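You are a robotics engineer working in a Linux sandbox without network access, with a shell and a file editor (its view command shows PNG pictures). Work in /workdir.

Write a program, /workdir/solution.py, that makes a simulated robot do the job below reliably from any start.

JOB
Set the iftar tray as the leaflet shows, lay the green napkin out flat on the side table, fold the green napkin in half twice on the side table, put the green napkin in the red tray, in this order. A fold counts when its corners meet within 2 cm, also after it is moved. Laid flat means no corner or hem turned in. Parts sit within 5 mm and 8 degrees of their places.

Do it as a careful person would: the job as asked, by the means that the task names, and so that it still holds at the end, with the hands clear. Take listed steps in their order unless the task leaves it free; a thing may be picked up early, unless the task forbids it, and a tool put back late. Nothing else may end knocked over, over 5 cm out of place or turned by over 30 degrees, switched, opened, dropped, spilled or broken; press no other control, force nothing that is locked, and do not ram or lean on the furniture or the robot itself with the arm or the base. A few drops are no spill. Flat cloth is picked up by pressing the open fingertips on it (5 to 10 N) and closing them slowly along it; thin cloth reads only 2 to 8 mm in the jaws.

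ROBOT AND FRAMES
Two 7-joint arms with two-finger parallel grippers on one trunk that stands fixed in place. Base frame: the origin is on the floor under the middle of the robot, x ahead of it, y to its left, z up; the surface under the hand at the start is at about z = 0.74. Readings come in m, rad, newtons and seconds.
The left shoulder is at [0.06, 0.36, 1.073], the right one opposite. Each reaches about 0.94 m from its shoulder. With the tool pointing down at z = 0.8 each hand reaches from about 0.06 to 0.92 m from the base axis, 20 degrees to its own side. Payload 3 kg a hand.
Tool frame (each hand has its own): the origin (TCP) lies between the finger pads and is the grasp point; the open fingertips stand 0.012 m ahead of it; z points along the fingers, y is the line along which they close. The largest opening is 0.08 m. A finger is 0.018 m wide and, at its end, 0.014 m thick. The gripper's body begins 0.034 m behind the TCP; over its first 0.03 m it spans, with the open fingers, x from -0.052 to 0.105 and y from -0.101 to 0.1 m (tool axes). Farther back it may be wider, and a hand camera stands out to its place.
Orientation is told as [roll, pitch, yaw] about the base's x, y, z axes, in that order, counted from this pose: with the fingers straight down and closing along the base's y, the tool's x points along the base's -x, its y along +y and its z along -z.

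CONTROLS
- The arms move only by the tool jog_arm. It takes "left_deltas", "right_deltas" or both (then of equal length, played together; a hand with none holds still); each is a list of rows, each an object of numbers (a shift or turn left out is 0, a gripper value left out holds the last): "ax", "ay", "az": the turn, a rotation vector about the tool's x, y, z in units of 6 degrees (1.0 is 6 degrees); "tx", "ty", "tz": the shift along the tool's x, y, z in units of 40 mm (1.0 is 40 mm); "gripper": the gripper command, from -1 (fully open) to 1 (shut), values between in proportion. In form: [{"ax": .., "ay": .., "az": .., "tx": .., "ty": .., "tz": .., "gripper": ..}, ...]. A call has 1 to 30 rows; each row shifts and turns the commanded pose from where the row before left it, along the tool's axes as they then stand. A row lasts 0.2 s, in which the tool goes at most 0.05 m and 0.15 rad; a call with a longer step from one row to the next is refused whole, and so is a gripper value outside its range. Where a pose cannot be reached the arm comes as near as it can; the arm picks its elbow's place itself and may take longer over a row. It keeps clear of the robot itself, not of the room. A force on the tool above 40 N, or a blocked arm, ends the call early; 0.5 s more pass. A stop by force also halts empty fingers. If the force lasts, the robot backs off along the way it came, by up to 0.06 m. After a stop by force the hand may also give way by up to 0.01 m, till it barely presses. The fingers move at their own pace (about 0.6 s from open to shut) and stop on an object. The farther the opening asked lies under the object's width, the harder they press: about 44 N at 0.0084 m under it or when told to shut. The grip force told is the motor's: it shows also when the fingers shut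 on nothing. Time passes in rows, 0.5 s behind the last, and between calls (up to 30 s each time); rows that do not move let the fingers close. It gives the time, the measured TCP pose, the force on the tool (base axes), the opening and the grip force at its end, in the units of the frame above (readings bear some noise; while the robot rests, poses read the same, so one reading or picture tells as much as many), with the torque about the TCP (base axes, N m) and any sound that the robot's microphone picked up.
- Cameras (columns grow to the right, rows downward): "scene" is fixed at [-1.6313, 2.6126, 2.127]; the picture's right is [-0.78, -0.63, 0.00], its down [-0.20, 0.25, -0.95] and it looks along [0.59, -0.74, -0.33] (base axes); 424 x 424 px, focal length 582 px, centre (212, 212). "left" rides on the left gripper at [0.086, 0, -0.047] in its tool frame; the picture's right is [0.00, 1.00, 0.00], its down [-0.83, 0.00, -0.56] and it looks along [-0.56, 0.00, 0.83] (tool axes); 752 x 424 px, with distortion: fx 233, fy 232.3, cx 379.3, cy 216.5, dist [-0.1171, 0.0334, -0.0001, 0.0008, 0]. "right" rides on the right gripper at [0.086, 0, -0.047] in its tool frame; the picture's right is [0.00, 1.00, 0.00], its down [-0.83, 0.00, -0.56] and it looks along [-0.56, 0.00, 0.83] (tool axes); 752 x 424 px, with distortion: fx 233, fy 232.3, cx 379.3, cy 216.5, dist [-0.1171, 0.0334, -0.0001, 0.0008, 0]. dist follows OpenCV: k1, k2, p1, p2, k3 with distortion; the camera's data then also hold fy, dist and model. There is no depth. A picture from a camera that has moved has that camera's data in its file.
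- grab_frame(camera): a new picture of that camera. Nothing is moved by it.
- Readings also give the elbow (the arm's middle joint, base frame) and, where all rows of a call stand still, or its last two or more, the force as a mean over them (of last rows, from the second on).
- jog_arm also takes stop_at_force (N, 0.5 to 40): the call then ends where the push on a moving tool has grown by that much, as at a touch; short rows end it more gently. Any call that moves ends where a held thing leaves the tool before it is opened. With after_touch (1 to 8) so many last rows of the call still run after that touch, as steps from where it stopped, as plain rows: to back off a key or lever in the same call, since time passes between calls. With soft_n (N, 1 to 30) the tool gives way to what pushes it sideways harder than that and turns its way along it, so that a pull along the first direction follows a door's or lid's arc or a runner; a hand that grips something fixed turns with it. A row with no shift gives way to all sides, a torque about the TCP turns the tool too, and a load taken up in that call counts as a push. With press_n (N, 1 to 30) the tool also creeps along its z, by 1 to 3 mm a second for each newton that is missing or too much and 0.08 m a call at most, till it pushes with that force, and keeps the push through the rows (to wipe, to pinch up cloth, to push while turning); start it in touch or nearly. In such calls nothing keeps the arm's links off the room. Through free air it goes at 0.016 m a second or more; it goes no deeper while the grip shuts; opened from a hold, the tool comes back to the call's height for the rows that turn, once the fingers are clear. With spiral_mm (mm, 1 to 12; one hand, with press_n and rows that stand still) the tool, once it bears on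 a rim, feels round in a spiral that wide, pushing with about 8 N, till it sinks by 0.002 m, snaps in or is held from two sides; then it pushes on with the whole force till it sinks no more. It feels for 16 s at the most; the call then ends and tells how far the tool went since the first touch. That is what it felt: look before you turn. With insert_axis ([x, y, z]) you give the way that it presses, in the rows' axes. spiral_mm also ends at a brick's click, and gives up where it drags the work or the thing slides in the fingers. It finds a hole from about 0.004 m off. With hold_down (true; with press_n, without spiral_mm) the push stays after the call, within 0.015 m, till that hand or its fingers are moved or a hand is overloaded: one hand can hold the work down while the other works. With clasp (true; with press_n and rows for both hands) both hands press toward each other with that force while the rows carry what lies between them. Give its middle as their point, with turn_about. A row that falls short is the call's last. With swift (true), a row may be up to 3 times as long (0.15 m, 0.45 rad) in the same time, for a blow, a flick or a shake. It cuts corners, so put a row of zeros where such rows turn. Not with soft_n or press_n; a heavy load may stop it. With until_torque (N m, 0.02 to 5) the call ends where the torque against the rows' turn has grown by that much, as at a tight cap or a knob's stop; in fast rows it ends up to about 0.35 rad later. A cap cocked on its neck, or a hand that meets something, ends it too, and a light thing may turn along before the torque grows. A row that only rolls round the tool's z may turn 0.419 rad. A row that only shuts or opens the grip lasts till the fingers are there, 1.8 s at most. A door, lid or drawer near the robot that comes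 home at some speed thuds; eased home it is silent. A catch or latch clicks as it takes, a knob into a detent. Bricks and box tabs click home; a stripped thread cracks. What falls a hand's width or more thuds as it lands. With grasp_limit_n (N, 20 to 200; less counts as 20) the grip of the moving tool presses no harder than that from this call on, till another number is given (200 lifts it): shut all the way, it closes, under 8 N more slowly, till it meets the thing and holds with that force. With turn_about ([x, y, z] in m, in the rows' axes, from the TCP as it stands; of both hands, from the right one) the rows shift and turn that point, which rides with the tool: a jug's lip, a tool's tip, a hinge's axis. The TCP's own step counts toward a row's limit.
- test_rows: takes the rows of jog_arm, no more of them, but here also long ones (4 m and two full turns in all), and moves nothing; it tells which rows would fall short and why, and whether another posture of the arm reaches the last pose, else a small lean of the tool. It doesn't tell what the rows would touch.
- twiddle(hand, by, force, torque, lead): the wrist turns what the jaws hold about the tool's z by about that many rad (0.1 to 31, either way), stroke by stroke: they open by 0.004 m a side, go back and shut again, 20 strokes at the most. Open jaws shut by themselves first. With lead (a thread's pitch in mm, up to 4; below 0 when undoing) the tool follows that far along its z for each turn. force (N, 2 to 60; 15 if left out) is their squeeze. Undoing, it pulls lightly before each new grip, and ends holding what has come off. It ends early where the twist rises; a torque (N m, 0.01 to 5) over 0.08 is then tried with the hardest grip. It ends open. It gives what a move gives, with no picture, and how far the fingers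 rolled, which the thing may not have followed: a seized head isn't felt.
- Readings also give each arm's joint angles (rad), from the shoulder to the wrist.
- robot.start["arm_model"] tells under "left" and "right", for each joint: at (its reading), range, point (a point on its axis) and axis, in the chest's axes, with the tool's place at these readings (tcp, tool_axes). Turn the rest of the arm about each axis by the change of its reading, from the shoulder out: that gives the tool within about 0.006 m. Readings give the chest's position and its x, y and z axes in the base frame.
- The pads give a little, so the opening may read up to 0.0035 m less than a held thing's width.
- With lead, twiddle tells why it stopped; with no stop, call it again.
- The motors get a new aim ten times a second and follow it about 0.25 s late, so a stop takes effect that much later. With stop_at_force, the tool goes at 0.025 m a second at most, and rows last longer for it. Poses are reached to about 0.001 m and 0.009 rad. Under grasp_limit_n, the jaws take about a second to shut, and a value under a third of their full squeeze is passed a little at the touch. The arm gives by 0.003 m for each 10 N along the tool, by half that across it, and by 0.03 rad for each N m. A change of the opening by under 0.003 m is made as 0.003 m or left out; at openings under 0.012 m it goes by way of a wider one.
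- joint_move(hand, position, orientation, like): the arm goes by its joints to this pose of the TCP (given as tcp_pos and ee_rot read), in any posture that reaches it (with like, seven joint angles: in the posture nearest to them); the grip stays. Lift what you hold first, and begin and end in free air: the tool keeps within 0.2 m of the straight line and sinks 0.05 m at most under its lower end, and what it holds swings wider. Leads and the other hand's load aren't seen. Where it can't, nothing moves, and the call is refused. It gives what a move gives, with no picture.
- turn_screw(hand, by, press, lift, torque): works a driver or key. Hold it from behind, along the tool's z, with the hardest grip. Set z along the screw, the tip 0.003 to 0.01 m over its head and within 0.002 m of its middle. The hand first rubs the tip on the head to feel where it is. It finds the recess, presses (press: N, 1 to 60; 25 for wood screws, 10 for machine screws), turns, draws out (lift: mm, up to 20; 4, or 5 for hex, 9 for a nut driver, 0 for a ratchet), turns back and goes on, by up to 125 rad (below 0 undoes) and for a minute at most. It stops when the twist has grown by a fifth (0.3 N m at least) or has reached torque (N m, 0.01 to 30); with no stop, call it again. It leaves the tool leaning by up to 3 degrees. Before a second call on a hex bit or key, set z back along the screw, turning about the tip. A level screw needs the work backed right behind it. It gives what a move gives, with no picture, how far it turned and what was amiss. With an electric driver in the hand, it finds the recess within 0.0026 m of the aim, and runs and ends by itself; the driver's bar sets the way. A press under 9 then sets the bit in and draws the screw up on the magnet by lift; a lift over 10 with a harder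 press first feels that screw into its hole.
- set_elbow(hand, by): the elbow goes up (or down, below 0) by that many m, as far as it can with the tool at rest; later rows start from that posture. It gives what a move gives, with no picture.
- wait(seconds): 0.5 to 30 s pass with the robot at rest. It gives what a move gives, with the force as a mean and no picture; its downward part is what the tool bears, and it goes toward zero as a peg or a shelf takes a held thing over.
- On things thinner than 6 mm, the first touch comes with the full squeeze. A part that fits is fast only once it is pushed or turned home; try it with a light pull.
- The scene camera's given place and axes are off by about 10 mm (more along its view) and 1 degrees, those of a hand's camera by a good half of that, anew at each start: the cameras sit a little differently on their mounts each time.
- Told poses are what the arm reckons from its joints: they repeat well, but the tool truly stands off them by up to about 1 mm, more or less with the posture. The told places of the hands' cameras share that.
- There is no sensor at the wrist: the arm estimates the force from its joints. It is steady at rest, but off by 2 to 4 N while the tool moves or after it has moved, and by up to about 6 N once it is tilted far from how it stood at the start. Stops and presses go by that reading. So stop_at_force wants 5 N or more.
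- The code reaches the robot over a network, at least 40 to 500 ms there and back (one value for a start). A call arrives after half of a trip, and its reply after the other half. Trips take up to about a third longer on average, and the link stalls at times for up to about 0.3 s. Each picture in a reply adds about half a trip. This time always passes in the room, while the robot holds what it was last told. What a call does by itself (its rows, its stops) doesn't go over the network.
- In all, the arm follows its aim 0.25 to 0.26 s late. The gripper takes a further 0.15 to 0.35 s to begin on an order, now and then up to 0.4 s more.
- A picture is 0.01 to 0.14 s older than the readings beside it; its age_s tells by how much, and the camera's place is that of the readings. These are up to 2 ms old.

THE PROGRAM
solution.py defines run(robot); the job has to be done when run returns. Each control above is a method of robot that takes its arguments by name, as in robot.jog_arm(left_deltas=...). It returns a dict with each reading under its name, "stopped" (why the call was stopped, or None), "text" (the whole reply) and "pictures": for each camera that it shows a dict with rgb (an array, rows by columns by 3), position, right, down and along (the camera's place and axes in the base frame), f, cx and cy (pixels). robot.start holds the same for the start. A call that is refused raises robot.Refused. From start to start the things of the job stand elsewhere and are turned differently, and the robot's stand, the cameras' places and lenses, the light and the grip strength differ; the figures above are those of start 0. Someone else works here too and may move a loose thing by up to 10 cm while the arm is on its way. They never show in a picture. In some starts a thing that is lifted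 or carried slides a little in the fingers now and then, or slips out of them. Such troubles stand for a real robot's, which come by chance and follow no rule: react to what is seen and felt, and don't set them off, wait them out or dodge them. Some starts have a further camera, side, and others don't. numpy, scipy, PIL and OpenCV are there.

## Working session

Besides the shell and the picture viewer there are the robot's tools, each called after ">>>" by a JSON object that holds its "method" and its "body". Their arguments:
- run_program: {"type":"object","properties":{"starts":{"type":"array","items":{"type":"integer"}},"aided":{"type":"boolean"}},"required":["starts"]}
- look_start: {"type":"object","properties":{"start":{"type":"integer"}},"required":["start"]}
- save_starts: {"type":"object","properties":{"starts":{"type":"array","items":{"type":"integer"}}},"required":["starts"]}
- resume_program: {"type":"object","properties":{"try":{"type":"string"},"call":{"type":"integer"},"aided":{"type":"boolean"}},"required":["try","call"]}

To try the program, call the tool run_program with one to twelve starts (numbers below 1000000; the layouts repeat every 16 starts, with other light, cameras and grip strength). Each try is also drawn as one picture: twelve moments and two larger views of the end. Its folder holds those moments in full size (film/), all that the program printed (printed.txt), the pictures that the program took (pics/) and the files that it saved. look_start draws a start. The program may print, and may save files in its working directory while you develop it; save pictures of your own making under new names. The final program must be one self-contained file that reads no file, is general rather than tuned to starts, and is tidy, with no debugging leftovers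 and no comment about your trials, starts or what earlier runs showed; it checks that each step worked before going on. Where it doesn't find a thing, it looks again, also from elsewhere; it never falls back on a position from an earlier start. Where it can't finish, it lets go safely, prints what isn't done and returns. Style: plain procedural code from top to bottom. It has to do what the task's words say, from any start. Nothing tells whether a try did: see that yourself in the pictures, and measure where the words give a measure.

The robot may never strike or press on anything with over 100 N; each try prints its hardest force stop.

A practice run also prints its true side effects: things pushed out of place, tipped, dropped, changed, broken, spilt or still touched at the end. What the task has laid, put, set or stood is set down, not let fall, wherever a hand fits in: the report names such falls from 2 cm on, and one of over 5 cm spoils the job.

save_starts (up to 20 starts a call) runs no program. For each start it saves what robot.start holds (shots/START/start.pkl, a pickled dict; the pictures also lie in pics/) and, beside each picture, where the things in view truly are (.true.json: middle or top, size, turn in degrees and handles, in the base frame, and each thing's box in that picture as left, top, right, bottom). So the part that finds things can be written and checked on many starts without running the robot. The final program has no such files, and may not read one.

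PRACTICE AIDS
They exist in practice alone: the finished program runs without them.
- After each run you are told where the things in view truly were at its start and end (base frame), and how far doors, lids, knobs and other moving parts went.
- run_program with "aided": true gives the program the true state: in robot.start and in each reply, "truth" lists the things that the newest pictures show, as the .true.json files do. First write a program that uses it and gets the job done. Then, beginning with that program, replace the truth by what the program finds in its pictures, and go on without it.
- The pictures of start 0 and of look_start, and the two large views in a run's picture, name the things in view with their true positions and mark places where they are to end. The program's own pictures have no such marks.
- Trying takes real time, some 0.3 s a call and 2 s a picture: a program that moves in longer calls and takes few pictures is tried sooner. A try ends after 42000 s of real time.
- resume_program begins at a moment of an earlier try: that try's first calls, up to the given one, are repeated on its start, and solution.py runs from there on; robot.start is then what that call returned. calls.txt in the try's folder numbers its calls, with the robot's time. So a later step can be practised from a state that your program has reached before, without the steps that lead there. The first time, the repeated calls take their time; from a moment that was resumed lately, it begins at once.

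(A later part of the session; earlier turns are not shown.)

```bash
cd /workdir && cat src/d_room.py exp/common.py exp/e13.py build.sh
```

```text
# ---------------------------------------------------------------- the leaflet, and room for the hands

LEAFLET_LEAN = np.radians(28)
# The red patches in the leaflet's lower row of panels: across the sheet, and up along it.
LEAFLET_PATCHES = ([(0.116, 0.019), (0.187, 0.019), (0.187, 0.122), (0.116, 0.122)],
                   [(0.028, 0.112), (0.096, 0.104), (0.073, 0.035), (0.006, 0.045)],
                   [(-0.198, 0.014), (-0.078, 0.014), (-0.078, 0.06), (-0.19, 0.06)],
                   [(-0.078, 0.014), (0.0, 0.014), (0.0, 0.03), (-0.078, 0.03)])
SHOULDER = {"left": np.array([0.06, 0.36, 1.073]), "right": np.array([0.06, -0.36, 1.073])}


def on_leaflet(frame, grid):
    """Base points of sheet points (up, across); the frame lies in the middle of the sheet's foot."""
    xy = placed(frame, np.stack([grid[..., 1], grid[..., 0] * np.sin(LEAFLET_LEAN)], -1))
    return np.concatenate([xy, TABLE_Z + grid[..., :1] * np.cos(LEAFLET_LEAN)], -1)


def find_leaflet(view):
    """The leaflet's frame and how well it matches the view (1 at best)."""
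    cell = 0.005
    model = np.zeros((27, 85), np.float32)
    for patch in LEAFLET_PATCHES:
        cv2.fillPoly(model, [np.round((np.array(patch) + [0.21, 0]) / cell).astype(np.int32)], 1)
    rgb = cv2.blur(view["rgb"], (3, 3)).astype(np.float32)
    red = np.where(clear_pixels(view), is_red(rgb) & (rgb[..., 0] > 1.3 * rgb[..., 1]), 0.4).astype(np.float32)
    grid = plan_grid([0, -0.65], [0.134, 0.65], cell)
    best, best_match = None, -1.0
    for x in np.arange(0.52, 0.96, 0.008):
        for yaw in np.arange(-123.0, -56.0, 3.0):
            frame = np.array([x, view["position"][1], yaw])
            match = cv2.matchTemplate(sample(red, project(view, on_leaflet(frame, grid))), model, cv2.TM_CCOEFF_NORMED)[0]
            if match.max() > best_match:
                best, best_match = np.r_[placed(frame, [grid[0, match.argmax() + 42, 1], 0]), yaw], match.max()
    return best, best_match


def note_leaflet(frame):
    sheet = on_leaflet(frame, plan_grid([0, -0.215], [0.305, 0.216], 0.01)).reshape(-1, 3)
    stand = raised(placed(frame, plan_grid([-0.215, 0], [0.216, 0.2], 0.01).reshape(-1, 2)), TABLE_Z + 0.003)
    S["leaflet"] = frame
    S["obstacles"]["leaflet"] = np.vstack([sheet, stand])


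def note_tray(frame):
    cells = plan_grid(-TRAY_HALF, TRAY_HALF + 0.001, 0.005).reshape(-1, 2)
    rim = cells[(np.abs(cells) > TRAY_HALF - 0.006).any(1)]
    S["tray"] = frame
    S["obstacles"]["tray"] = raised(placed(frame, rim), TABLE_Z + 0.016)


def hand_boxes(opening):
    """The hand as boxes (low corner, high corner) in its tool frame; the fingers come first."""
    half = opening / 2
    return np.array([[[-0.009, half, -0.01], [0.009, half + 0.014, TIP]],
                     [[-0.009, -half - 0.014, -0.01], [0.009, -half, TIP]],
                     [[-0.011, half + 0.003, -0.034], [0.011, half + 0.026, -0.01]],
                     [[-0.011, -half - 0.026, -0.034], [0.011, -half - 0.003, -0.01]],
                     [[-0.026, -0.103, -0.11], [0.026, 0.103, -0.034]],
                     [[-0.052, -0.02, -0.11], [-0.026, 0.02, -0.034]],
                     [[0.026, -0.025, -0.1], [0.106, 0.025, -0.034]],
                     [[-0.055, -0.06, -0.3], [0.06, 0.06, -0.09]]])


def clearance(place, axes, opening=MAX_GAP, ignore=()):
    """The least distance of the hand in this pose from the known things, the wall and, fingers aside, the table."""
    boxes = hand_boxes(opening)
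    body = place + np.vstack([box_corners(*box.T) for box in boxes[4:]]) @ axes.T
    least = min(0.1, body[:, 2].min() - TABLE_Z, body[:, 1].min() - S["wall"])
    for name, points in S["obstacles"].items():
        near = points[np.abs(points - place).max(1) < 0.33]
        if name not in ignore and len(near):
            local = ((near - place) @ axes)[:, None]
            outside = np.maximum(boxes[:, 0] - local, local - boxes[:, 1])
            least = min(least, (np.linalg.norm(np.maximum(outside, 0), axis=2) + np.minimum(outside.max(2), 0)).min())
    return least


def reach_margin(hand, place, axes):
    """How far the pose lies inside the arm's reach, in metres; below 0 it is out of reach."""
    arm = place - 0.207 * axes[:, 2] - SHOULDER[hand]
    outward = unit(at(arm, 0) - axes[:, 2] * (at(arm, 0) @ axes[:, 2]))
    length = np.linalg.norm(arm - 0.088 * outward)
    twist = np.degrees(np.arctan2(-outward @ axes[:, 1], -outward @ axes[:, 0]))
    twist = wrap(twist - (45 if hand == "right" else -45))
    return min(0.7 - length, length - 0.23, (148 - abs(twist)) * 0.003)


def in_reach(hand, place, axes):
    """The pose at place, leaned toward or away from the shoulder as little as the arm needs."""
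    place = np.asarray(place, float)
    hinge = np.cross(place - SHOULDER[hand], UP)
    leaned = (turn(hinge, lean) @ axes for lean in sorted(range(-45, 46, 3), key=abs))
    return place, next((a for a in leaned if reach_margin(hand, place, a) > 0), axes)


def viewing_pose(target, yaw, pitch, distance):
    """The pose in which the camera sees target from that distance, well clear of the fingers."""
    axes = attitude(yaw, pitch)
    sight = axes @ np.array([-np.sin(np.radians(42)), 0, np.cos(np.radians(42))])
    return target - distance * sight - axes @ CAMERA_PLACE, axes


def way_is_clear(hand, start, goal, opening=MAX_GAP, ignore=(), margin=0.012):
    first, last = angles_of(hand, start[1]), angles_of(hand, goal[1])
    count = int(max(np.linalg.norm(goal[0] - start[0]) / 0.02, np.abs(last - first).sum() / 10)) + 2
    return all(clearance(start[0] + part * (goal[0] - start[0]), axes_of(first + part * (last - first)), opening, ignore) > margin
               for part in np.linspace(0, 1, count)[1:-1])


def route(hand, goal, lowest=0.0, opening=MAX_GAP, ignore=()):
    """Poses that lead to goal: up as far as is needed, across, and down."""
    start = pose(hand)
    for back in (0.0, 0.08):
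        for z in np.arange(max(lowest, min(start[0][2], goal[0][2])), 1.06, 0.02):
            path = [(at(p, max(z, p[2])), axes) for p, axes in (start, goal)]
            if back:
                path[1:1] = [(p - [back if p[0] > 0.45 else 0, 0, 0], axes) for p, axes in path]
            if all(way_is_clear(hand, a, b, opening, ignore) for a, b in zip(path, path[1:])):
                return path + [goal]
    return [(at(p, max(1.06, p[2])), axes) for p, axes in (start, goal)] + [goal]


def look_at(hand, target, yaw, pitch=25.0, distance=0.24):
    """A view of target from about the asked side, or None if the hand finds no room for it."""
    for more_yaw in (0, 20, -20, 45, -45):
        for more_pitch, farther in ((0, 0), (0, 0.04), (-15, 0.02), (-15, 0.07), (-30, 0.05), (-30, 0.12), (-40, 0.16)):
            goal = viewing_pose(target, yaw + more_yaw, max(pitch + more_pitch, -20), distance + farther)
            if reach_margin(hand, *goal) > 0 and clearance(*goal) > 0.025:
                path = {hand: route(hand, goal)}
                if feasible(path):
                    follow(path, opening=MAX_GAP)
                    return look(hand)
    return None


def bearing(hand, xy):
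    return heading(np.asarray(xy)[:2] - SHOULDER[hand][:2])


def travel(hand, goal, lowest=0.0, opening=MAX_GAP):
    follow({hand: route(hand, goal, lowest, opening)}, opening=opening)


def park(hand):
    """Take the hand out of the other's way, and bring its arm back to the usual posture."""
    y, yaw = (0.62, -45) if hand == "left" else (min(-0.42, S["tray"][1] - 0.36), 30)
    goal = np.array([0.42, y, 1.05]), attitude(yaw)
    path = {hand: route(hand, goal, 0.95)}
    if np.linalg.norm(pose(hand)[0] - goal[0]) > 0.02 and feasible(path):
        follow(path, opening=MAX_GAP)
    joints = S["reading"][hand + "_joint angles"]
    if np.linalg.norm(pose(hand)[0] - goal[0]) > 0.02 or max(abs(joints[2]), abs(joints[4])) > 1.0:
        S["reading"] = S["robot"].joint_move(hand=hand, position=goal[0].tolist(), orientation=[0, 0, np.radians(yaw)],
                                             like=list(S["robot"].start[hand + "_joint angles"]))


def calibrate(hand):
    """Look at the two rings from several sides and fit the camera's mount to them."""
    side = 1 if hand == "right" else -1
    target = at(placed(S["tray"], (BOWL_RING + GLASS_RING) / 2), TRAY_Z)
    views = [look_at(hand, target, bearing(hand, target) + side * yaw, pitch, distance)
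             for yaw, pitch, distance in ((-50, 28, 0.25), (0, -5, 0.3), (55, 30, 0.34), (115, 20, 0.25))]
    frame, misfit = fit_mount(hand, [view for view in views if view], S["tray"])
    return frame if misfit < 0.0007 else None


def find_tray(hand):
    """Find the empty tray from above, looking from further places if need be."""
    y = S["tray"][1] if "tray" in S else pose(hand)[0][1] + 0.05
    for x, aside in ((0.5, 0.0), (0.58, 0.1), (0.45, -0.1), (0.5, 0.2)):
        move(hand, [x, y + aside, 1.05], attitude(0, 20), opening=MAX_GAP)
        frame = tray_from_rings(look(hand))
        if frame is not None:
            note_tray(frame)
            return True
    return False


def locate_leaflet(hand):
    for aside in (0.0, 0.12, -0.12):
        move(hand, [0.53, S["tray"][1] + aside, 1.05], attitude(0, -12))
        frame, match = find_leaflet(look(hand))
        if match > 0.55:
            note_leaflet(frame)
            return True
    return False


import pickle, time, builtins, sys, traceback
np.set_printoptions(precision=4,suppress=True,linewidth=200)
cv2.setNumThreads(1)
_f=open('log.txt','w'); _p=open('log.pkl','wb')
def print(*a,**k):
    k.pop('flush',None); builtins.print(*a,**k,file=_f,flush=True)
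def tr(name):
    return [t for t in S.get('truth',[]) if t['name']==name]
def _truth(r):
    if r.get('truth'):
        names={t['name'] for t in r['truth']}
        S['truth']=[t for t in S.get('truth',[]) if t['name'] not in names]+r['truth']
def look(hand,tag=''):
    r=S['robot'].grab_frame(camera=hand); _truth(r)
    v=dict(r['pictures'][hand],hand=hand,tool=pose(hand),gap=gap(hand))
    S['npic']=S.get('npic',-1)+1
    who='/'.join(f.name for f in traceback.extract_stack()[:-1] if f.name in globals() and f.name not in('run','main','_run'))
    pickle.dump(dict(v,rgb=cv2.imencode('.png',v['rgb'])[1],truth=r.get('truth'),poses={h:pose(h) for h in HANDS},tag=tag or who,n=S['npic'],mount={h:m.copy() for h,m in S['mount'].items()},state={k:S[k] for k in ('tray','leaflet','table','board','things') if k in S}),_p); _p.flush()
    print(f"  [pic {S['npic']} {hand} call {S['robot'].n} t {S['reading']['time']} {who}]")
    v['n']=S['npic']
    return v
def rep(h,tag=''):
    r=S['reading']; print(tag,'call',S['robot'].n,'t',r['time'],round(time.time()-S['t0']),r['stopped'],pose(h)[0],angles_of(h,pose(h)[1]).round(1),'F',force(h),'gap',gap(h),r[h+'_finger_force'],flush=True)
def nap():
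    n=tr('green napkin')[0]; print('   napkin',n['own_corners'],n['lies_open'],n['top_z']); return np.array(n['own_corners']),np.array(n['centre'])
def keep(name):
    pickle.dump({k:v for k,v in S.items() if k not in('robot','reading','t0','npic')},open(f'{name}.pkl','wb'))
def restore(path):
    S.update(pickle.load(open('/workdir/runs/'+path+'.pkl','rb')))
class Wrap:
    def __init__(s,r): s.r=r; s.n=0
    def __getattr__(s,k):
        a=getattr(s.r,k)
        if k in('start','Refused'): return a
        def f(**kw):
            s.n+=1; r=a(**kw); _truth(r)
            extra=[l for l in r['text'].split('\n') if not l.startswith(('time','left_','right_','chest','head pan','taken','left joints','right joints','stops so far'))]
            if extra and 'every row is in reach' not in r['text']: print('    !',s.n,k,' | '.join(extra)[:300])
            return r
        return f
_run=globals().get('run')
def run(robot):
    robot=Wrap(robot)
    S.update(robot=robot,reading=robot.start,truth=robot.start.get('truth',[]),t0=time.time(),mount={h:np.zeros(6) for h in HANDS},obstacles={},wall=-1.0)
    try: (globals().get('main') or _run)(robot)
    except Exception as e: print("EXC",repr(e),[(f.name,f.lineno) for f in traceback.extract_tb(e.__traceback__)][1:])
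_TRAYS=np.array([[.552,-.247],[.529,-.245],[.491,-.283],[.422,-.032],[.424,-.219],[.45,-.042],[.49,-.126],[.411,-.118],[.537,-.228],[.464,.047],[.423,-.036],[.448,-.175],[.42,-.087],[.542,-.252],[.447,-.12],[.434,-.162]])
def layout():
    c=[t for t in tr('red tray') if 'centre' in t][0]['centre']; return int(np.linalg.norm(_TRAYS-c[:2],axis=1).argmin())
import os
START=int(os.getcwd().split('start')[-1]) if 'start' in os.getcwd() else -1
def spy(name,after=None):
    f=globals()[name]
    def g(*a,**k):
        short=lambda x:'{..}' if isinstance(x,dict) else '[..]' if isinstance(x,list) and x and isinstance(x[0],dict) else np.round(x,4) if isinstance(x,float) else x
        r=f(*a,**k); print(f"{name} call {S['robot'].n} t {S['reading']['time']}:",*[short(x) for x in a],'->',short(r))
        if after: after(r,*a)
        return r
    globals()[name]=g
def true_room():
    T=[t for t in tr('red tray') if 'centre' in t][0]; note_tray(np.r_[T['centre'][:2],T['yaw']])
    L=tr('iftar tray leaflet')[0]; note_leaflet(np.r_[placed(np.r_[L['centre'][:2],L['yaw']],[0,-0.096]),L['yaw']])
    tb=tr('side table')[0]['top']; S['table']=(tb[0]-0.4,tb[1]+0.61); S['wall']=tb[1]-0.61
RUNNO=int(os.path.basename(os.getcwd())[:3]) if 'start' in os.getcwd() else -1
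def seen(n,*a):
    F,sd,ms=rectangle_of(n); print('   area',round(n['area']/0.09,3),n['whole'],F.round(3),(sd*1000).round(),(ms*1000).round())
    if tr('green napkin'):
        C,c=nap(); print('   dist',sorted(int(1000*np.linalg.norm(a-b)) for a,b in itertools.combinations(C,2)))
def rel(r,*a):
    if tr('green napkin'):
        C=np.array(tr('green napkin')[0]['own_corners']); print('   rel',((C-pose('left')[0])@turn(UP,angles_of('left',pose('left')[1])[0])*1000).round().astype(int).tolist())
def spy_cloth():
    spy('see_napkin',seen); spy('pinch',lambda r,P:[rep(h,'   ') for h in P]); spy('lowest_tip',lambda *a:tr('green napkin') and nap()); spy('wing_in',rel)
    spy('shut_on_cloth',lambda r,h:rep(h,'   '))
    for n in ('lift_napkin','take_lowest_corner','take_side_corner','lay_flat','fold_once','fold_again','draw_into_tray','free_the_hands'): spy(n,lambda *a,n=n:keep(n+str(S['robot'].n)))
class Enough(Exception): pass
def main(robot):
    global RELEASE,spread,wing_in
    RELEASE=[10,-40,50,-90][START%4]
    true_room(); park('left'); calibrate('right'); park('right'); calibrate('left'); keep('cal'); print('cal',robot.n,'spot',choose_spot(),'release',RELEASE)
    w0=wing_in
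    def wing_in(V):
        worth,c,w=w0(V)
        C=(np.array(tr('green napkin')[0]['own_corners'])-pose('left')[0])@turn(UP,angles_of('left',pose('left')[1])[0])
        if c is not None and np.linalg.norm(C-c,axis=1).min()>0.018: print('   WRONG',worth,c,w); worth=0
        return worth,c,w
    spy_cloth(); s0=spread
    def spread(n,k):
        if S['reading']['time']>230: raise Enough
        s0(n,k)
    done=set(); see_to_napkin(done); print('DONE',done)
#!/bin/sh
cd /workdir; cat src/*.py exp/common.py exp/$1.py > solution.py; python3 -m py_compile solution.py
```

```bash
cd /workdir && ./build.sh e13 && ls runs | tail -3
```

```text
034_start0
035_start0
036_start0
```

>>> {"method": "run_program", "body": {"starts": [0,1,2,3,4,6,7,8,9,10,11,14], "aided": true}}

```text
start 0: the program ran to its end; ended at 460 s after 304 calls; force stops 0; side effects: none; picture: runs/037_start0/film.png
truly, at the start (base frame, m): red tray middle [0.552, -0.247, 0.748], turned -87.0 degrees; steel coaster middle [0.555, -0.552, 0.758], turned -90.0 degrees; tea glass middle [0.762, -0.505, 0.766], turned -89.0 degrees; glass cover middle [0.661, -0.447, 0.766], turned -91.0 degrees; date bowl middle [0.495, -0.474, 0.762], turned -90.0 degrees; date middle [0.35, -0.45, 0.749], turned 60.0 degrees; date middle [0.393, -0.556, 0.759], turned -13.0 degrees; date middle [0.491, -0.623, 0.749], turned 180.0 degrees; green napkin middle [0.619, 0.002, 0.754], its own corners [[0.577, -0.013, 0.741], [0.538, 0.052, 0.742], [0.603, 0.085, 0.746], [0.677, -0.109, 0.741]], 32% lying open; side table top [0.725, -0.265, 0.74], turned -90.0 degrees; red tray top [0.498, -0.249, 0.744], turned -87.0 degrees; wooden board middle [0.53, -0.51, 0.745], turned -90.0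 degrees; iftar tray leaflet middle [0.872, -0.259, 0.873], turned -86.0 degrees
truly, at the end (base frame, m): red tray middle [0.552, -0.247, 0.748], turned -87.0 degrees; steel coaster middle [0.555, -0.552, 0.758], turned -90.0 degrees; tea glass middle [0.762, -0.505, 0.766], turned -89.0 degrees; glass cover middle [0.661, -0.447, 0.766], turned -91.0 degrees; date bowl middle [0.495, -0.474, 0.762], turned -90.0 degrees; date middle [0.35, -0.45, 0.749], turned 60.0 degrees; date middle [0.393, -0.556, 0.759], turned -13.0 degrees; date middle [0.491, -0.623, 0.749], turned 180.0 degrees; green napkin middle [0.596, 0.121, 0.75], its own corners [[0.69, 0.14, 0.758], [0.671, 0.091, 0.741], [0.663, 0.049, 0.742], [0.643, 0.035, 0.741]], 29% lying open; side table top [0.725, -0.265, 0.74], turned -90.0 degrees; red tray top [0.498, -0.249, 0.744], turned -87.0 degrees; wooden board middle [0.53, -0.51, 0.745], turned -90.0 degrees

start 1: the program ran to its end; ended at 439 s after 311 calls; force stops 0; side effects: none; picture: runs/037_start1/film.png
truly, at the start (base frame, m): red tray middle [0.529, -0.245, 0.748], turned -99.0 degrees; steel coaster middle [0.523, -0.606, 0.755], turned 19.0 degrees; tea glass middle [0.67, -0.584, 0.794], turned -171.0 degrees; glass cover middle [0.64, -0.466, 0.766], turned -90.0 degrees; date bowl middle [0.539, -0.449, 0.762], turned 81.0 degrees; date middle [0.387, -0.608, 0.753], turned 82.0 degrees; date middle [0.45, -0.442, 0.759], turned 133.0 degrees; date middle [0.412, -0.56, 0.759], turned 8.0 degrees; green napkin middle [0.53, -0.015, 0.754], its own corners [[0.491, -0.026, 0.741], [0.456, 0.033, 0.757], [0.534, 0.103, 0.77], [0.599, -0.123, 0.741]], 36% lying open; side table top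 [0.725, -0.265, 0.74], turned -90.0 degrees; red tray top [0.475, -0.237, 0.744], turned -99.0 degrees; wooden board middle [0.53, -0.51, 0.745], turned -90.0 degrees; iftar tray leaflet middle [0.834, -0.257, 0.873], turned -86.0 degrees
truly, at the end (base frame, m): red tray middle [0.529, -0.245, 0.748], turned -99.0 degrees; steel coaster middle [0.523, -0.606, 0.755], turned 19.0 degrees; tea glass middle [0.67, -0.584, 0.794], turned -171.0 degrees; glass cover middle [0.64, -0.466, 0.766], turned -90.0 degrees; date bowl middle [0.539, -0.449, 0.762], turned 81.0 degrees; date middle [0.387, -0.608, 0.753], turned 82.0 degrees; date middle [0.45, -0.442, 0.759], turned 133.0 degrees; date middle [0.412, -0.56, 0.759], turned 8.0 degrees; green napkin middle [0.524, 0.146, 0.743], its own corners [[0.466, -0.003, 0.741], [0.669, 0.205, 0.741], [0.669, 0.215, 0.741], [0.468, -0.001, 0.741]], 47% lying open; side table top [0.725, -0.265, 0.74], turned -90.0 degrees; red tray top [0.475, -0.237, 0.744], turned -99.0 degrees; wooden board middle [0.53, -0.51, 0.745], turned -90.0 degrees

start 2: the program ran to its end; ended at 260 s after 168 calls; force stops 0; side effects: none; picture: runs/037_start2/film.png
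truly, at the start (base frame, m): red tray middle [0.491, -0.283, 0.748], turned 102.0 degrees; steel coaster middle [0.521, -0.588, 0.758], turned -90.0 degrees; tea glass middle [0.643, -0.659, 0.784], turned -54.0 degrees; glass cover middle [0.606, -0.502, 0.766], turned -90.0 degrees; date bowl middle [0.461, -0.51, 0.762], turned -90.0 degrees; date middle [0.361, -0.479, 0.759], turned -97.0 degrees; date middle [0.315, -0.603, 0.749], turned 70.0 degrees; date middle [0.44, -0.61, 0.759], turned -28.0 degrees; green napkin middle [0.574, -0.048, 0.755], its own corners [[0.54, -0.073, 0.741], [0.521, -0.008, 0.787], [0.532, 0.018, 0.747], [0.651, -0.141, 0.741]], 30% lying open; side table top [0.675, -0.315, 0.74], turned -90.0 degrees; red tray top [0.544, -0.272, 0.744], turned 102.0 degrees; wooden board middle [0.496, -0.546, 0.745], turned -90.0 degrees; iftar tray leaflet middle [0.812, -0.317, 0.873], turned -97.0 degrees
truly, at the end (base frame, m): red tray middle [0.491, -0.283, 0.748], turned 102.0 degrees; steel coaster middle [0.521, -0.588, 0.758], turned -90.0 degrees; tea glass middle [0.643, -0.659, 0.784], turned -54.0 degrees; glass cover middle [0.606, -0.502, 0.766], turned -90.0 degrees; date bowl middle [0.461, -0.51, 0.762], turned -90.0 degrees; date middle [0.361, -0.479, 0.759], turned -97.0 degrees; date middle [0.315, -0.603, 0.749], turned 70.0 degrees; date middle [0.44, -0.61, 0.759], turned -28.0 degrees; green napkin middle [0.578, 0.079, 0.748], its own corners [[0.65, 0.107, 0.741], [0.392, 0.02, 0.744], [0.654, 0.116, 0.742], [0.663, 0.098, 0.741]], 43% lying open; side table top [0.675, -0.315, 0.74], turned -90.0 degrees; red tray top [0.544, -0.272, 0.744], turned 102.0 degrees; wooden board middle [0.496, -0.546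, 0.745], turned -90.0 degrees

start 3: the program ran to its end; ended at 266 s after 183 calls; force stops 0; side effects: none; picture: runs/037_start3/film.png
truly, at the start (base frame, m): red tray middle [0.422, -0.032, 0.748], turned 81.0 degrees; steel coaster middle [0.473, -0.321, 0.758], turned -86.0 degrees; tea glass middle [0.585, -0.429, 0.784], turned 171.0 degrees; glass cover middle [0.567, -0.225, 0.766], turned -114.0 degrees; date bowl middle [0.366, -0.252, 0.762], turned -86.0 degrees; date middle [0.482, -0.234, 0.759], turned -19.0 degrees; green napkin middle [0.476, 0.158, 0.759], its own corners [[0.447, 0.129, 0.741], [0.393, 0.172, 0.756], [0.443, 0.205, 0.754], [0.563, 0.099, 0.743]], 27% lying open; side table top [0.625, -0.065, 0.74], turned -90.0 degrees; red tray top [0.476, -0.041, 0.744], turned 81.0 degrees; iftar tray leaflet middle [0.801, -0.1, 0.873], turned -79.0 degrees; wooden board middle [0.446, -0.281, 0.745], turned -86.0 degrees
truly, at the end (base frame, m): red tray middle [0.422, -0.032, 0.748], turned 81.0 degrees; steel coaster middle [0.473, -0.321, 0.758], turned -86.0 degrees; tea glass middle [0.585, -0.429, 0.784], turned 171.0 degrees; glass cover middle [0.567, -0.225, 0.766], turned -114.0 degrees; date bowl middle [0.366, -0.252, 0.762], turned -86.0 degrees; date middle [0.265, -0.238, 0.749], turned -84.0 degrees; date middle [0.482, -0.234, 0.759], turned -19.0 degrees; date middle [0.272, -0.334, 0.749], turned -85.0 degrees; green napkin middle [0.522, 0.259, 0.746], its own corners [[0.599, 0.195, 0.76], [0.599, 0.202, 0.741], [0.6, 0.192, 0.742], [0.559, 0.174, 0.743]], 27% lying open; side table top [0.625, -0.065, 0.74], turned -90.0 degrees; red tray top [0.476, -0.041, 0.744], turned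 81.0 degrees; wooden board middle [0.446, -0.281, 0.745], turned -86.0 degrees

start 4: the program ran to its end; ended at 252 s after 175 calls; force stops 0; side effects: none; picture: runs/037_start4/film.png
truly, at the start (base frame, m): red tray middle [0.424, -0.219, 0.748], turned -97.0 degrees; steel coaster middle [0.376, -0.582, 0.758], turned 56.0 degrees; tea glass middle [0.663, -0.561, 0.767], turned -85.0 degrees; glass cover middle [0.543, -0.46, 0.766], turned -90.0 degrees; date bowl middle [0.398, -0.469, 0.762], turned -90.0 degrees; date middle [0.294, -0.461, 0.759], turned -115.0 degrees; date middle [0.449, -0.606, 0.749], turned 149.0 degrees; date middle [0.479, -0.473, 0.759], turned 92.0 degrees; green napkin middle [0.398, 0.035, 0.757], its own corners [[0.36, 0.022, 0.741], [0.319, 0.079, 0.743], [0.37, 0.103, 0.759], [0.468, -0.062, 0.741]], 31% lying open; side table top [0.625, -0.265, 0.74], turned -90.0 degrees; red tray top [0.369, -0.213, 0.744], turned -97.0 degrees; wooden board middle [0.433, -0.504, 0.745], turned -90.0 degrees; iftar tray leaflet middle [0.768, -0.273, 0.873], turned -100.0 degrees
truly, at the end (base frame, m): red tray middle [0.424, -0.219, 0.748], turned -97.0 degrees; steel coaster middle [0.376, -0.582, 0.758], turned 56.0 degrees; tea glass middle [0.663, -0.561, 0.767], turned -85.0 degrees; glass cover middle [0.543, -0.46, 0.766], turned -90.0 degrees; date bowl middle [0.398, -0.469, 0.762], turned -90.0 degrees; date middle [0.294, -0.461, 0.759], turned -115.0 degrees; date middle [0.449, -0.606, 0.749], turned 149.0 degrees; date middle [0.479, -0.473, 0.759], turned 92.0 degrees; green napkin middle [0.537, 0.156, 0.751], its own corners [[0.617, 0.143, 0.744], [0.375, 0.074, 0.741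], [0.644, 0.139, 0.741], [0.62, 0.219, 0.741]], 41% lying open; side table top [0.625, -0.265, 0.74], turned -90.0 degrees; red tray top [0.369, -0.213, 0.744], turned -97.0 degrees; wooden board middle [0.433, -0.504, 0.745], turned -90.0 degrees

start 6: the program ran to its end; ended at 235 s after 172 calls; force stops 0; side effects: none; picture: runs/037_start6/film.png
truly, at the start (base frame, m): red tray middle [0.49, -0.126, 0.748], turned 171.0 degrees; steel coaster middle [0.455, -0.452, 0.758], turned -90.0 degrees; tea glass middle [0.549, -0.493, 0.794], turned 101.0 degrees; glass cover middle [0.557, -0.357, 0.766], turned -63.0 degrees; date bowl middle [0.284, -0.314, 0.76], turned 87.0 degrees; date middle [0.379, -0.453, 0.759], turned -9.0 degrees; date middle [0.36, -0.513, 0.749], turned -130.0 degrees; date middle [0.284, -0.423, 0.759], turned 14.0 degrees; green napkin middle [0.407, 0.13, 0.757], its own corners [[0.372, 0.108, 0.741], [0.372, 0.176, 0.786], [0.378, 0.209, 0.741], [0.488, 0.058, 0.741]], 29% lying open; side table top [0.625, -0.165, 0.74], turned -90.0 degrees; red tray top [0.498, -0.071, 0.744], turned 171.0 degrees; iftar tray leaflet middle [0.794, -0.206, 0.873], turned -84.0 degrees; wooden board middle [0.43, -0.41, 0.745], turned -90.0 degrees
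truly, at the end (base frame, m): red tray middle [0.49, -0.126, 0.748], turned 171.0 degrees; steel coaster middle [0.455, -0.452, 0.758], turned -90.0 degrees; tea glass middle [0.549, -0.493, 0.794], turned 101.0 degrees; glass cover middle [0.557, -0.357, 0.766], turned -63.0 degrees; date bowl middle [0.284, -0.314, 0.76], turned 87.0 degrees; date middle [0.379, -0.453, 0.759], turned -9.0 degrees; date middle [0.36, -0.513, 0.749], turned -130.0 degrees; date middle [0.284, -0.423, 0.759], turned 14.0 degrees; green napkin middle [0.609, 0.258, 0.75], its own corners [[0.418, 0.192, 0.757], [0.608, 0.246, 0.741], [0.728, 0.327, 0.743], [0.58, 0.339, 0.741]], 39% lying open; side table top [0.625, -0.165, 0.74], turned -90.0 degrees; red tray top [0.498, -0.071, 0.744], turned 171.0 degrees; wooden board middle [0.43, -0.41, 0.745], turned -90.0 degrees

start 7: the program ran to its end; ended at 387 s after 292 calls; force stops 0; side effects: none; picture: runs/037_start7/film.png
truly, at the start (base frame, m): red tray middle [0.411, -0.118, 0.748], turned 91.0 degrees; steel coaster middle [0.45, -0.431, 0.758], turned -92.0 degrees; tea glass middle [0.535, -0.434, 0.794], turned -92.0 degrees; glass cover middle [0.589, -0.327, 0.763], turned -159.0 degrees; date bowl middle [0.426, -0.34, 0.762], turned 2.0 degrees; date middle [0.342, -0.369, 0.759], turned -143.0 degrees; date middle [0.386, -0.431, 0.759], turned 66.0 degrees; date middle [0.286, -0.462, 0.759], turned 92.0 degrees; green napkin middle [0.437, 0.11, 0.756], its own corners [[0.399, 0.092, 0.741], [0.369, 0.162, 0.743], [0.489, 0.255, 0.741], [0.49, 0.006, 0.747]], 36% lying open; side table top [0.625, -0.165, 0.74], turned -90.0 degrees; red tray top [0.466, -0.117, 0.744],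 turned 91.0 degrees; wooden board middle [0.426, -0.388, 0.745], turned -92.0 degrees; iftar tray leaflet middle [0.802, -0.202, 0.873], turned -109.0 degrees
truly, at the end (base frame, m): red tray middle [0.411, -0.118, 0.748], turned 91.0 degrees; steel coaster middle [0.45, -0.431, 0.758], turned -92.0 degrees; tea glass middle [0.535, -0.434, 0.794], turned -92.0 degrees; glass cover middle [0.589, -0.327, 0.763], turned -159.0 degrees; date bowl middle [0.426, -0.34, 0.762], turned 2.0 degrees; date middle [0.342, -0.369, 0.759], turned -143.0 degrees; date middle [0.386, -0.431, 0.759], turned 66.0 degrees; date middle [0.286, -0.462, 0.759], turned 92.0 degrees; green napkin middle [0.583, 0.216, 0.75], its own corners [[0.388, 0.186, 0.745], [0.587, 0.261, 0.748], [0.741, 0.26, 0.741], [0.57, 0.323, 0.744]], 40% lying open; side table top [0.625, -0.165, 0.74], turned -90.0 degrees; red tray top [0.466, -0.117, 0.744], turned 91.0 degrees; wooden board middle [0.426, -0.388, 0.745], turned -92.0 degrees

start 8: the program ran to its end; ended at 420 s after 267 calls; force stops 0; side effects: none; picture: runs/037_start8/film.png
truly, at the start (base frame, m): red tray middle [0.537, -0.228, 0.748], turned 118.0 degrees; steel coaster middle [0.549, -0.602, 0.756], turned 141.0 degrees; tea glass middle [0.761, -0.572, 0.767], turned -96.0 degrees; glass cover middle [0.635, -0.462, 0.766], turned -88.0 degrees; date bowl middle [0.533, -0.478, 0.762], turned 122.0 degrees; date middle [0.435, -0.446, 0.759], turned 55.0 degrees; date middle [0.349, -0.554, 0.749], turned 52.0 degrees; date middle [0.444, -0.562, 0.759], turned 6.0 degrees; green napkin middle [0.525, -0.003, 0.755], its own corners [[0.494, -0.027, 0.741], [0.475, 0.029, 0.78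], [0.474, 0.06, 0.745], [0.62, -0.059, 0.759]], 29% lying open; side table top [0.725, -0.265, 0.74], turned -90.0 degrees; red tray top [0.586, -0.202, 0.744], turned 118.0 degrees; wooden board middle [0.526, -0.51, 0.745], turned -88.0 degrees; iftar tray leaflet middle [0.901, -0.309, 0.873], turned -94.0 degrees
truly, at the end (base frame, m): red tray middle [0.537, -0.228, 0.748], turned 118.0 degrees; steel coaster middle [0.549, -0.602, 0.756], turned 141.0 degrees; tea glass middle [0.761, -0.572, 0.767], turned -96.0 degrees; glass cover middle [0.635, -0.462, 0.766], turned -88.0 degrees; date bowl middle [0.533, -0.478, 0.762], turned 122.0 degrees; date middle [0.435, -0.446, 0.759], turned 55.0 degrees; date middle [0.349, -0.554, 0.749], turned 52.0 degrees; date middle [0.444, -0.562, 0.759], turned 6.0 degrees; green napkin middle [0.596, 0.166, 0.747], its own corners [[0.731, 0.227, 0.741], [0.604, 0.159, 0.742], [0.406, 0.095, 0.741], [0.552, 0.13, 0.741]], 51% lying open; side table top [0.725, -0.265, 0.74], turned -90.0 degrees; red tray top [0.586, -0.202, 0.744], turned 118.0 degrees; wooden board middle [0.526, -0.51, 0.745], turned -88.0 degrees

start 9: the program ran to its end; ended at 171 s after 133 calls; force stops 0; side effects: none; picture: runs/037_start9/film.png
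truly, at the start (base frame, m): red tray middle [0.464, 0.047, 0.748], turned -85.0 degrees; steel coaster middle [0.437, -0.306, 0.755], turned 102.0 degrees; tea glass middle [0.65, -0.343, 0.767], turned 63.0 degrees; glass cover middle [0.593, -0.177, 0.763], turned 58.0 degrees; date bowl middle [0.325, -0.202, 0.762], turned 91.0 degrees; date middle [0.484, -0.164, 0.759], turned -14.0 degrees; date middle [0.285, -0.126, 0.759], turned 85.0 degrees; date middle [0.296, -0.326, 0.749], turned -22.0 degrees; green napkin middle [0.424, 0.277, 0.756], its own corners [[0.399, 0.246, 0.741], [0.338, 0.263, 0.75], [0.368, 0.312, 0.744], [0.532, 0.223, 0.741]], 30% lying open; side table top [0.625, 0.035, 0.74], turned -90.0 degrees; red tray top [0.409, 0.043, 0.744], turned -85.0 degrees; wooden board middle [0.43, -0.21, 0.745], turned -90.0 degrees; iftar tray leaflet middle [0.795, -0.025, 0.873], turned -88.0 degrees
truly, at the end (base frame, m): red tray middle [0.464, 0.047, 0.748], turned -85.0 degrees; steel coaster middle [0.437, -0.306, 0.755], turned 102.0 degrees; tea glass middle [0.65, -0.343, 0.767], turned 63.0 degrees; glass cover middle [0.593, -0.177, 0.763], turned 58.0 degrees; date bowl middle [0.325, -0.202, 0.762], turned 91.0 degrees; date middle [0.484, -0.164, 0.759], turned -14.0 degrees; date middle [0.285, -0.126, 0.759], turned 85.0 degrees; green napkin middle [0.447, 0.36, 0.741], its own corners [[0.592, 0.513, 0.741], [0.29, 0.508, 0.741], [0.297, 0.208, 0.741], [0.603, 0.21, 0.741]], 98% lying open; side table top [0.625, 0.035, 0.74], turned -90.0 degrees; red tray top [0.409, 0.043, 0.744], turned -85.0 degrees; wooden board middle [0.43, -0.21, 0.745], turned -90.0 degrees

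start 10: the program ran to its end; ended at 399 s after 298 calls; force stops 0; side effects: none; picture: runs/037_start10/film.png
truly, at the start (base frame, m): red tray middle [0.423, -0.036, 0.748], turned -91.0 degrees; steel coaster middle [0.408, -0.377, 0.758], turned -175.0 degrees; tea glass middle [0.661, -0.382, 0.766], turned -92.0 degrees; glass cover middle [0.599, -0.25, 0.762], turned 20.0 degrees; date bowl middle [0.398, -0.269, 0.762], turned -92.0 degrees; date middle [0.275, -0.247, 0.754], turned -30.0 degrees; date middle [0.325, -0.249, 0.759], turned -90.0 degrees; date middle [0.338, -0.371, 0.759], turned 86.0 degrees; green napkin middle [0.501, 0.245, 0.754], its own corners [[0.468, 0.23, 0.741], [0.425, 0.294, 0.745], [0.479, 0.314, 0.747], [0.551, 0.131, 0.741]], 32% lying open; side table top [0.625, -0.065, 0.74], turned -90.0 degrees; red tray top [0.368, -0.035, 0.744], turned -91.0 degrees; wooden board middle [0.432, -0.306, 0.745], turned -92.0 degrees; iftar tray leaflet middle [0.806, -0.076, 0.873], turned -82.0 degrees
truly, at the end (base frame, m): red tray middle [0.423, -0.036, 0.748], turned -91.0 degrees; steel coaster middle [0.408, -0.377, 0.758], turned -175.0 degrees; tea glass middle [0.661, -0.382, 0.766], turned -92.0 degrees; glass cover middle [0.599, -0.25, 0.762], turned 20.0 degrees; date bowl middle [0.398, -0.269, 0.762], turned -92.0 degrees; date middle [0.275, -0.247, 0.754], turned -30.0 degrees; date middle [0.325, -0.249, 0.759], turned -90.0 degrees; date middle [0.338, -0.371, 0.759], turned 86.0 degrees; green napkin middle [0.535, 0.326, 0.751], its own corners [[0.628, 0.248, 0.741], [0.675, 0.372, 0.741], [0.529, 0.405, 0.742], [0.365, 0.251, 0.757]], 40% lying open; side table top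 [0.625, -0.065, 0.74], turned -90.0 degrees; red tray top [0.368, -0.035, 0.744], turned -91.0 degrees; wooden board middle [0.432, -0.306, 0.745], turned -92.0 degrees

start 11: the program ran to its end; ended at 321 s after 264 calls; force stops 0; side effects: none; picture: runs/037_start11/film.png
truly, at the start (base frame, m): red tray middle [0.448, -0.175, 0.748], turned -76.0 degrees; steel coaster middle [0.458, -0.521, 0.758], turned 47.0 degrees; tea glass middle [0.664, -0.573, 0.767], turned -109.0 degrees; glass cover middle [0.54, -0.416, 0.766], turned -90.0 degrees; date bowl middle [0.395, -0.424, 0.762], turned -90.0 degrees; date middle [0.317, -0.574, 0.749], turned 21.0 degrees; date middle [0.468, -0.438, 0.759], turned -91.0 degrees; date middle [0.37, -0.564, 0.749], turned -49.0 degrees; green napkin middle [0.503, 0.018, 0.756], its own corners [[0.466, -0.006, 0.741], [0.437, 0.068, 0.748], [0.461, 0.075, 0.761], [0.6, -0.071, 0.746]], 33% lying open; side table top [0.625, -0.215, 0.74], turned -90.0 degrees; red tray top [0.395, -0.189, 0.744], turned -76.0 degrees; wooden board middle [0.43, -0.46, 0.745], turned -90.0 degrees; iftar tray leaflet middle [0.788, -0.217, 0.873], turned -87.0 degrees
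truly, at the end (base frame, m): red tray middle [0.448, -0.175, 0.748], turned -76.0 degrees; steel coaster middle [0.458, -0.521, 0.758], turned 47.0 degrees; tea glass middle [0.664, -0.573, 0.767], turned -109.0 degrees; glass cover middle [0.54, -0.416, 0.766], turned -90.0 degrees; date bowl middle [0.395, -0.424, 0.762], turned -90.0 degrees; date middle [0.317, -0.574, 0.749], turned 21.0 degrees; date middle [0.468, -0.438, 0.759], turned -91.0 degrees; date middle [0.37, -0.564, 0.749], turned -49.0 degrees; green napkin middle [0.573, 0.199, 0.741], its own corners [[0.706, 0.351, 0.746], [0.732, 0.051, 0.741], [0.427, 0.043, 0.741], [0.417, 0.343, 0.748]], 98% lying open; side table top [0.625, -0.215, 0.74], turned -90.0 degrees; red tray top [0.395, -0.189, 0.744], turned -76.0 degrees; wooden board middle [0.43, -0.46, 0.745], turned -90.0 degrees

start 14: the program ran to its end; ended at 389 s after 258 calls; force stops 0; side effects: none; picture: runs/037_start14/film.png
truly, at the start (base frame, m): red tray middle [0.447, -0.12, 0.748], turned 80.0 degrees; steel coaster middle [0.417, -0.474, 0.758], turned 15.0 degrees; tea glass middle [0.58, -0.568, 0.767], turned -167.0 degrees; glass cover middle [0.542, -0.32, 0.766], turned -70.0 degrees; date bowl middle [0.443, -0.34, 0.762], turned -87.0 degrees; date middle [0.339, -0.339, 0.759], turned -17.0 degrees; date middle [0.344, -0.387, 0.759], turned 45.0 degrees; green napkin middle [0.476, 0.08, 0.754], its own corners [[0.442, 0.048, 0.741], [0.401, 0.113, 0.741], [0.484, 0.233, 0.741], [0.555, -0.013, 0.741]], 37% lying open; side table top [0.625, -0.165, 0.74], turned -90.0 degrees; red tray top [0.501, -0.129, 0.744], turned 80.0 degrees; iftar tray leaflet middle [0.763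, -0.214, 0.873], turned -88.0 degrees; wooden board middle [0.429, -0.398, 0.745], turned -93.0 degrees
truly, at the end (base frame, m): red tray middle [0.447, -0.12, 0.748], turned 80.0 degrees; steel coaster middle [0.417, -0.474, 0.758], turned 15.0 degrees; tea glass middle [0.58, -0.568, 0.767], turned -167.0 degrees; glass cover middle [0.542, -0.32, 0.766], turned -70.0 degrees; date bowl middle [0.443, -0.34, 0.762], turned -87.0 degrees; date middle [0.339, -0.339, 0.759], turned -17.0 degrees; date middle [0.344, -0.387, 0.759], turned 45.0 degrees; date middle [0.283, -0.368, 0.759], turned -149.0 degrees; green napkin middle [0.569, 0.191, 0.744], its own corners [[0.446, 0.353, 0.741], [0.705, 0.332, 0.743], [0.692, 0.027, 0.743], [0.432, 0.051, 0.741]], 85% lying open; side table top [0.625, -0.165, 0.74], turned -90.0 degrees; red tray top [0.501, -0.129, 0.744], turned 80.0 degrees; wooden board middle [0.429, -0.398, 0.745], turned -93.0 degrees
```

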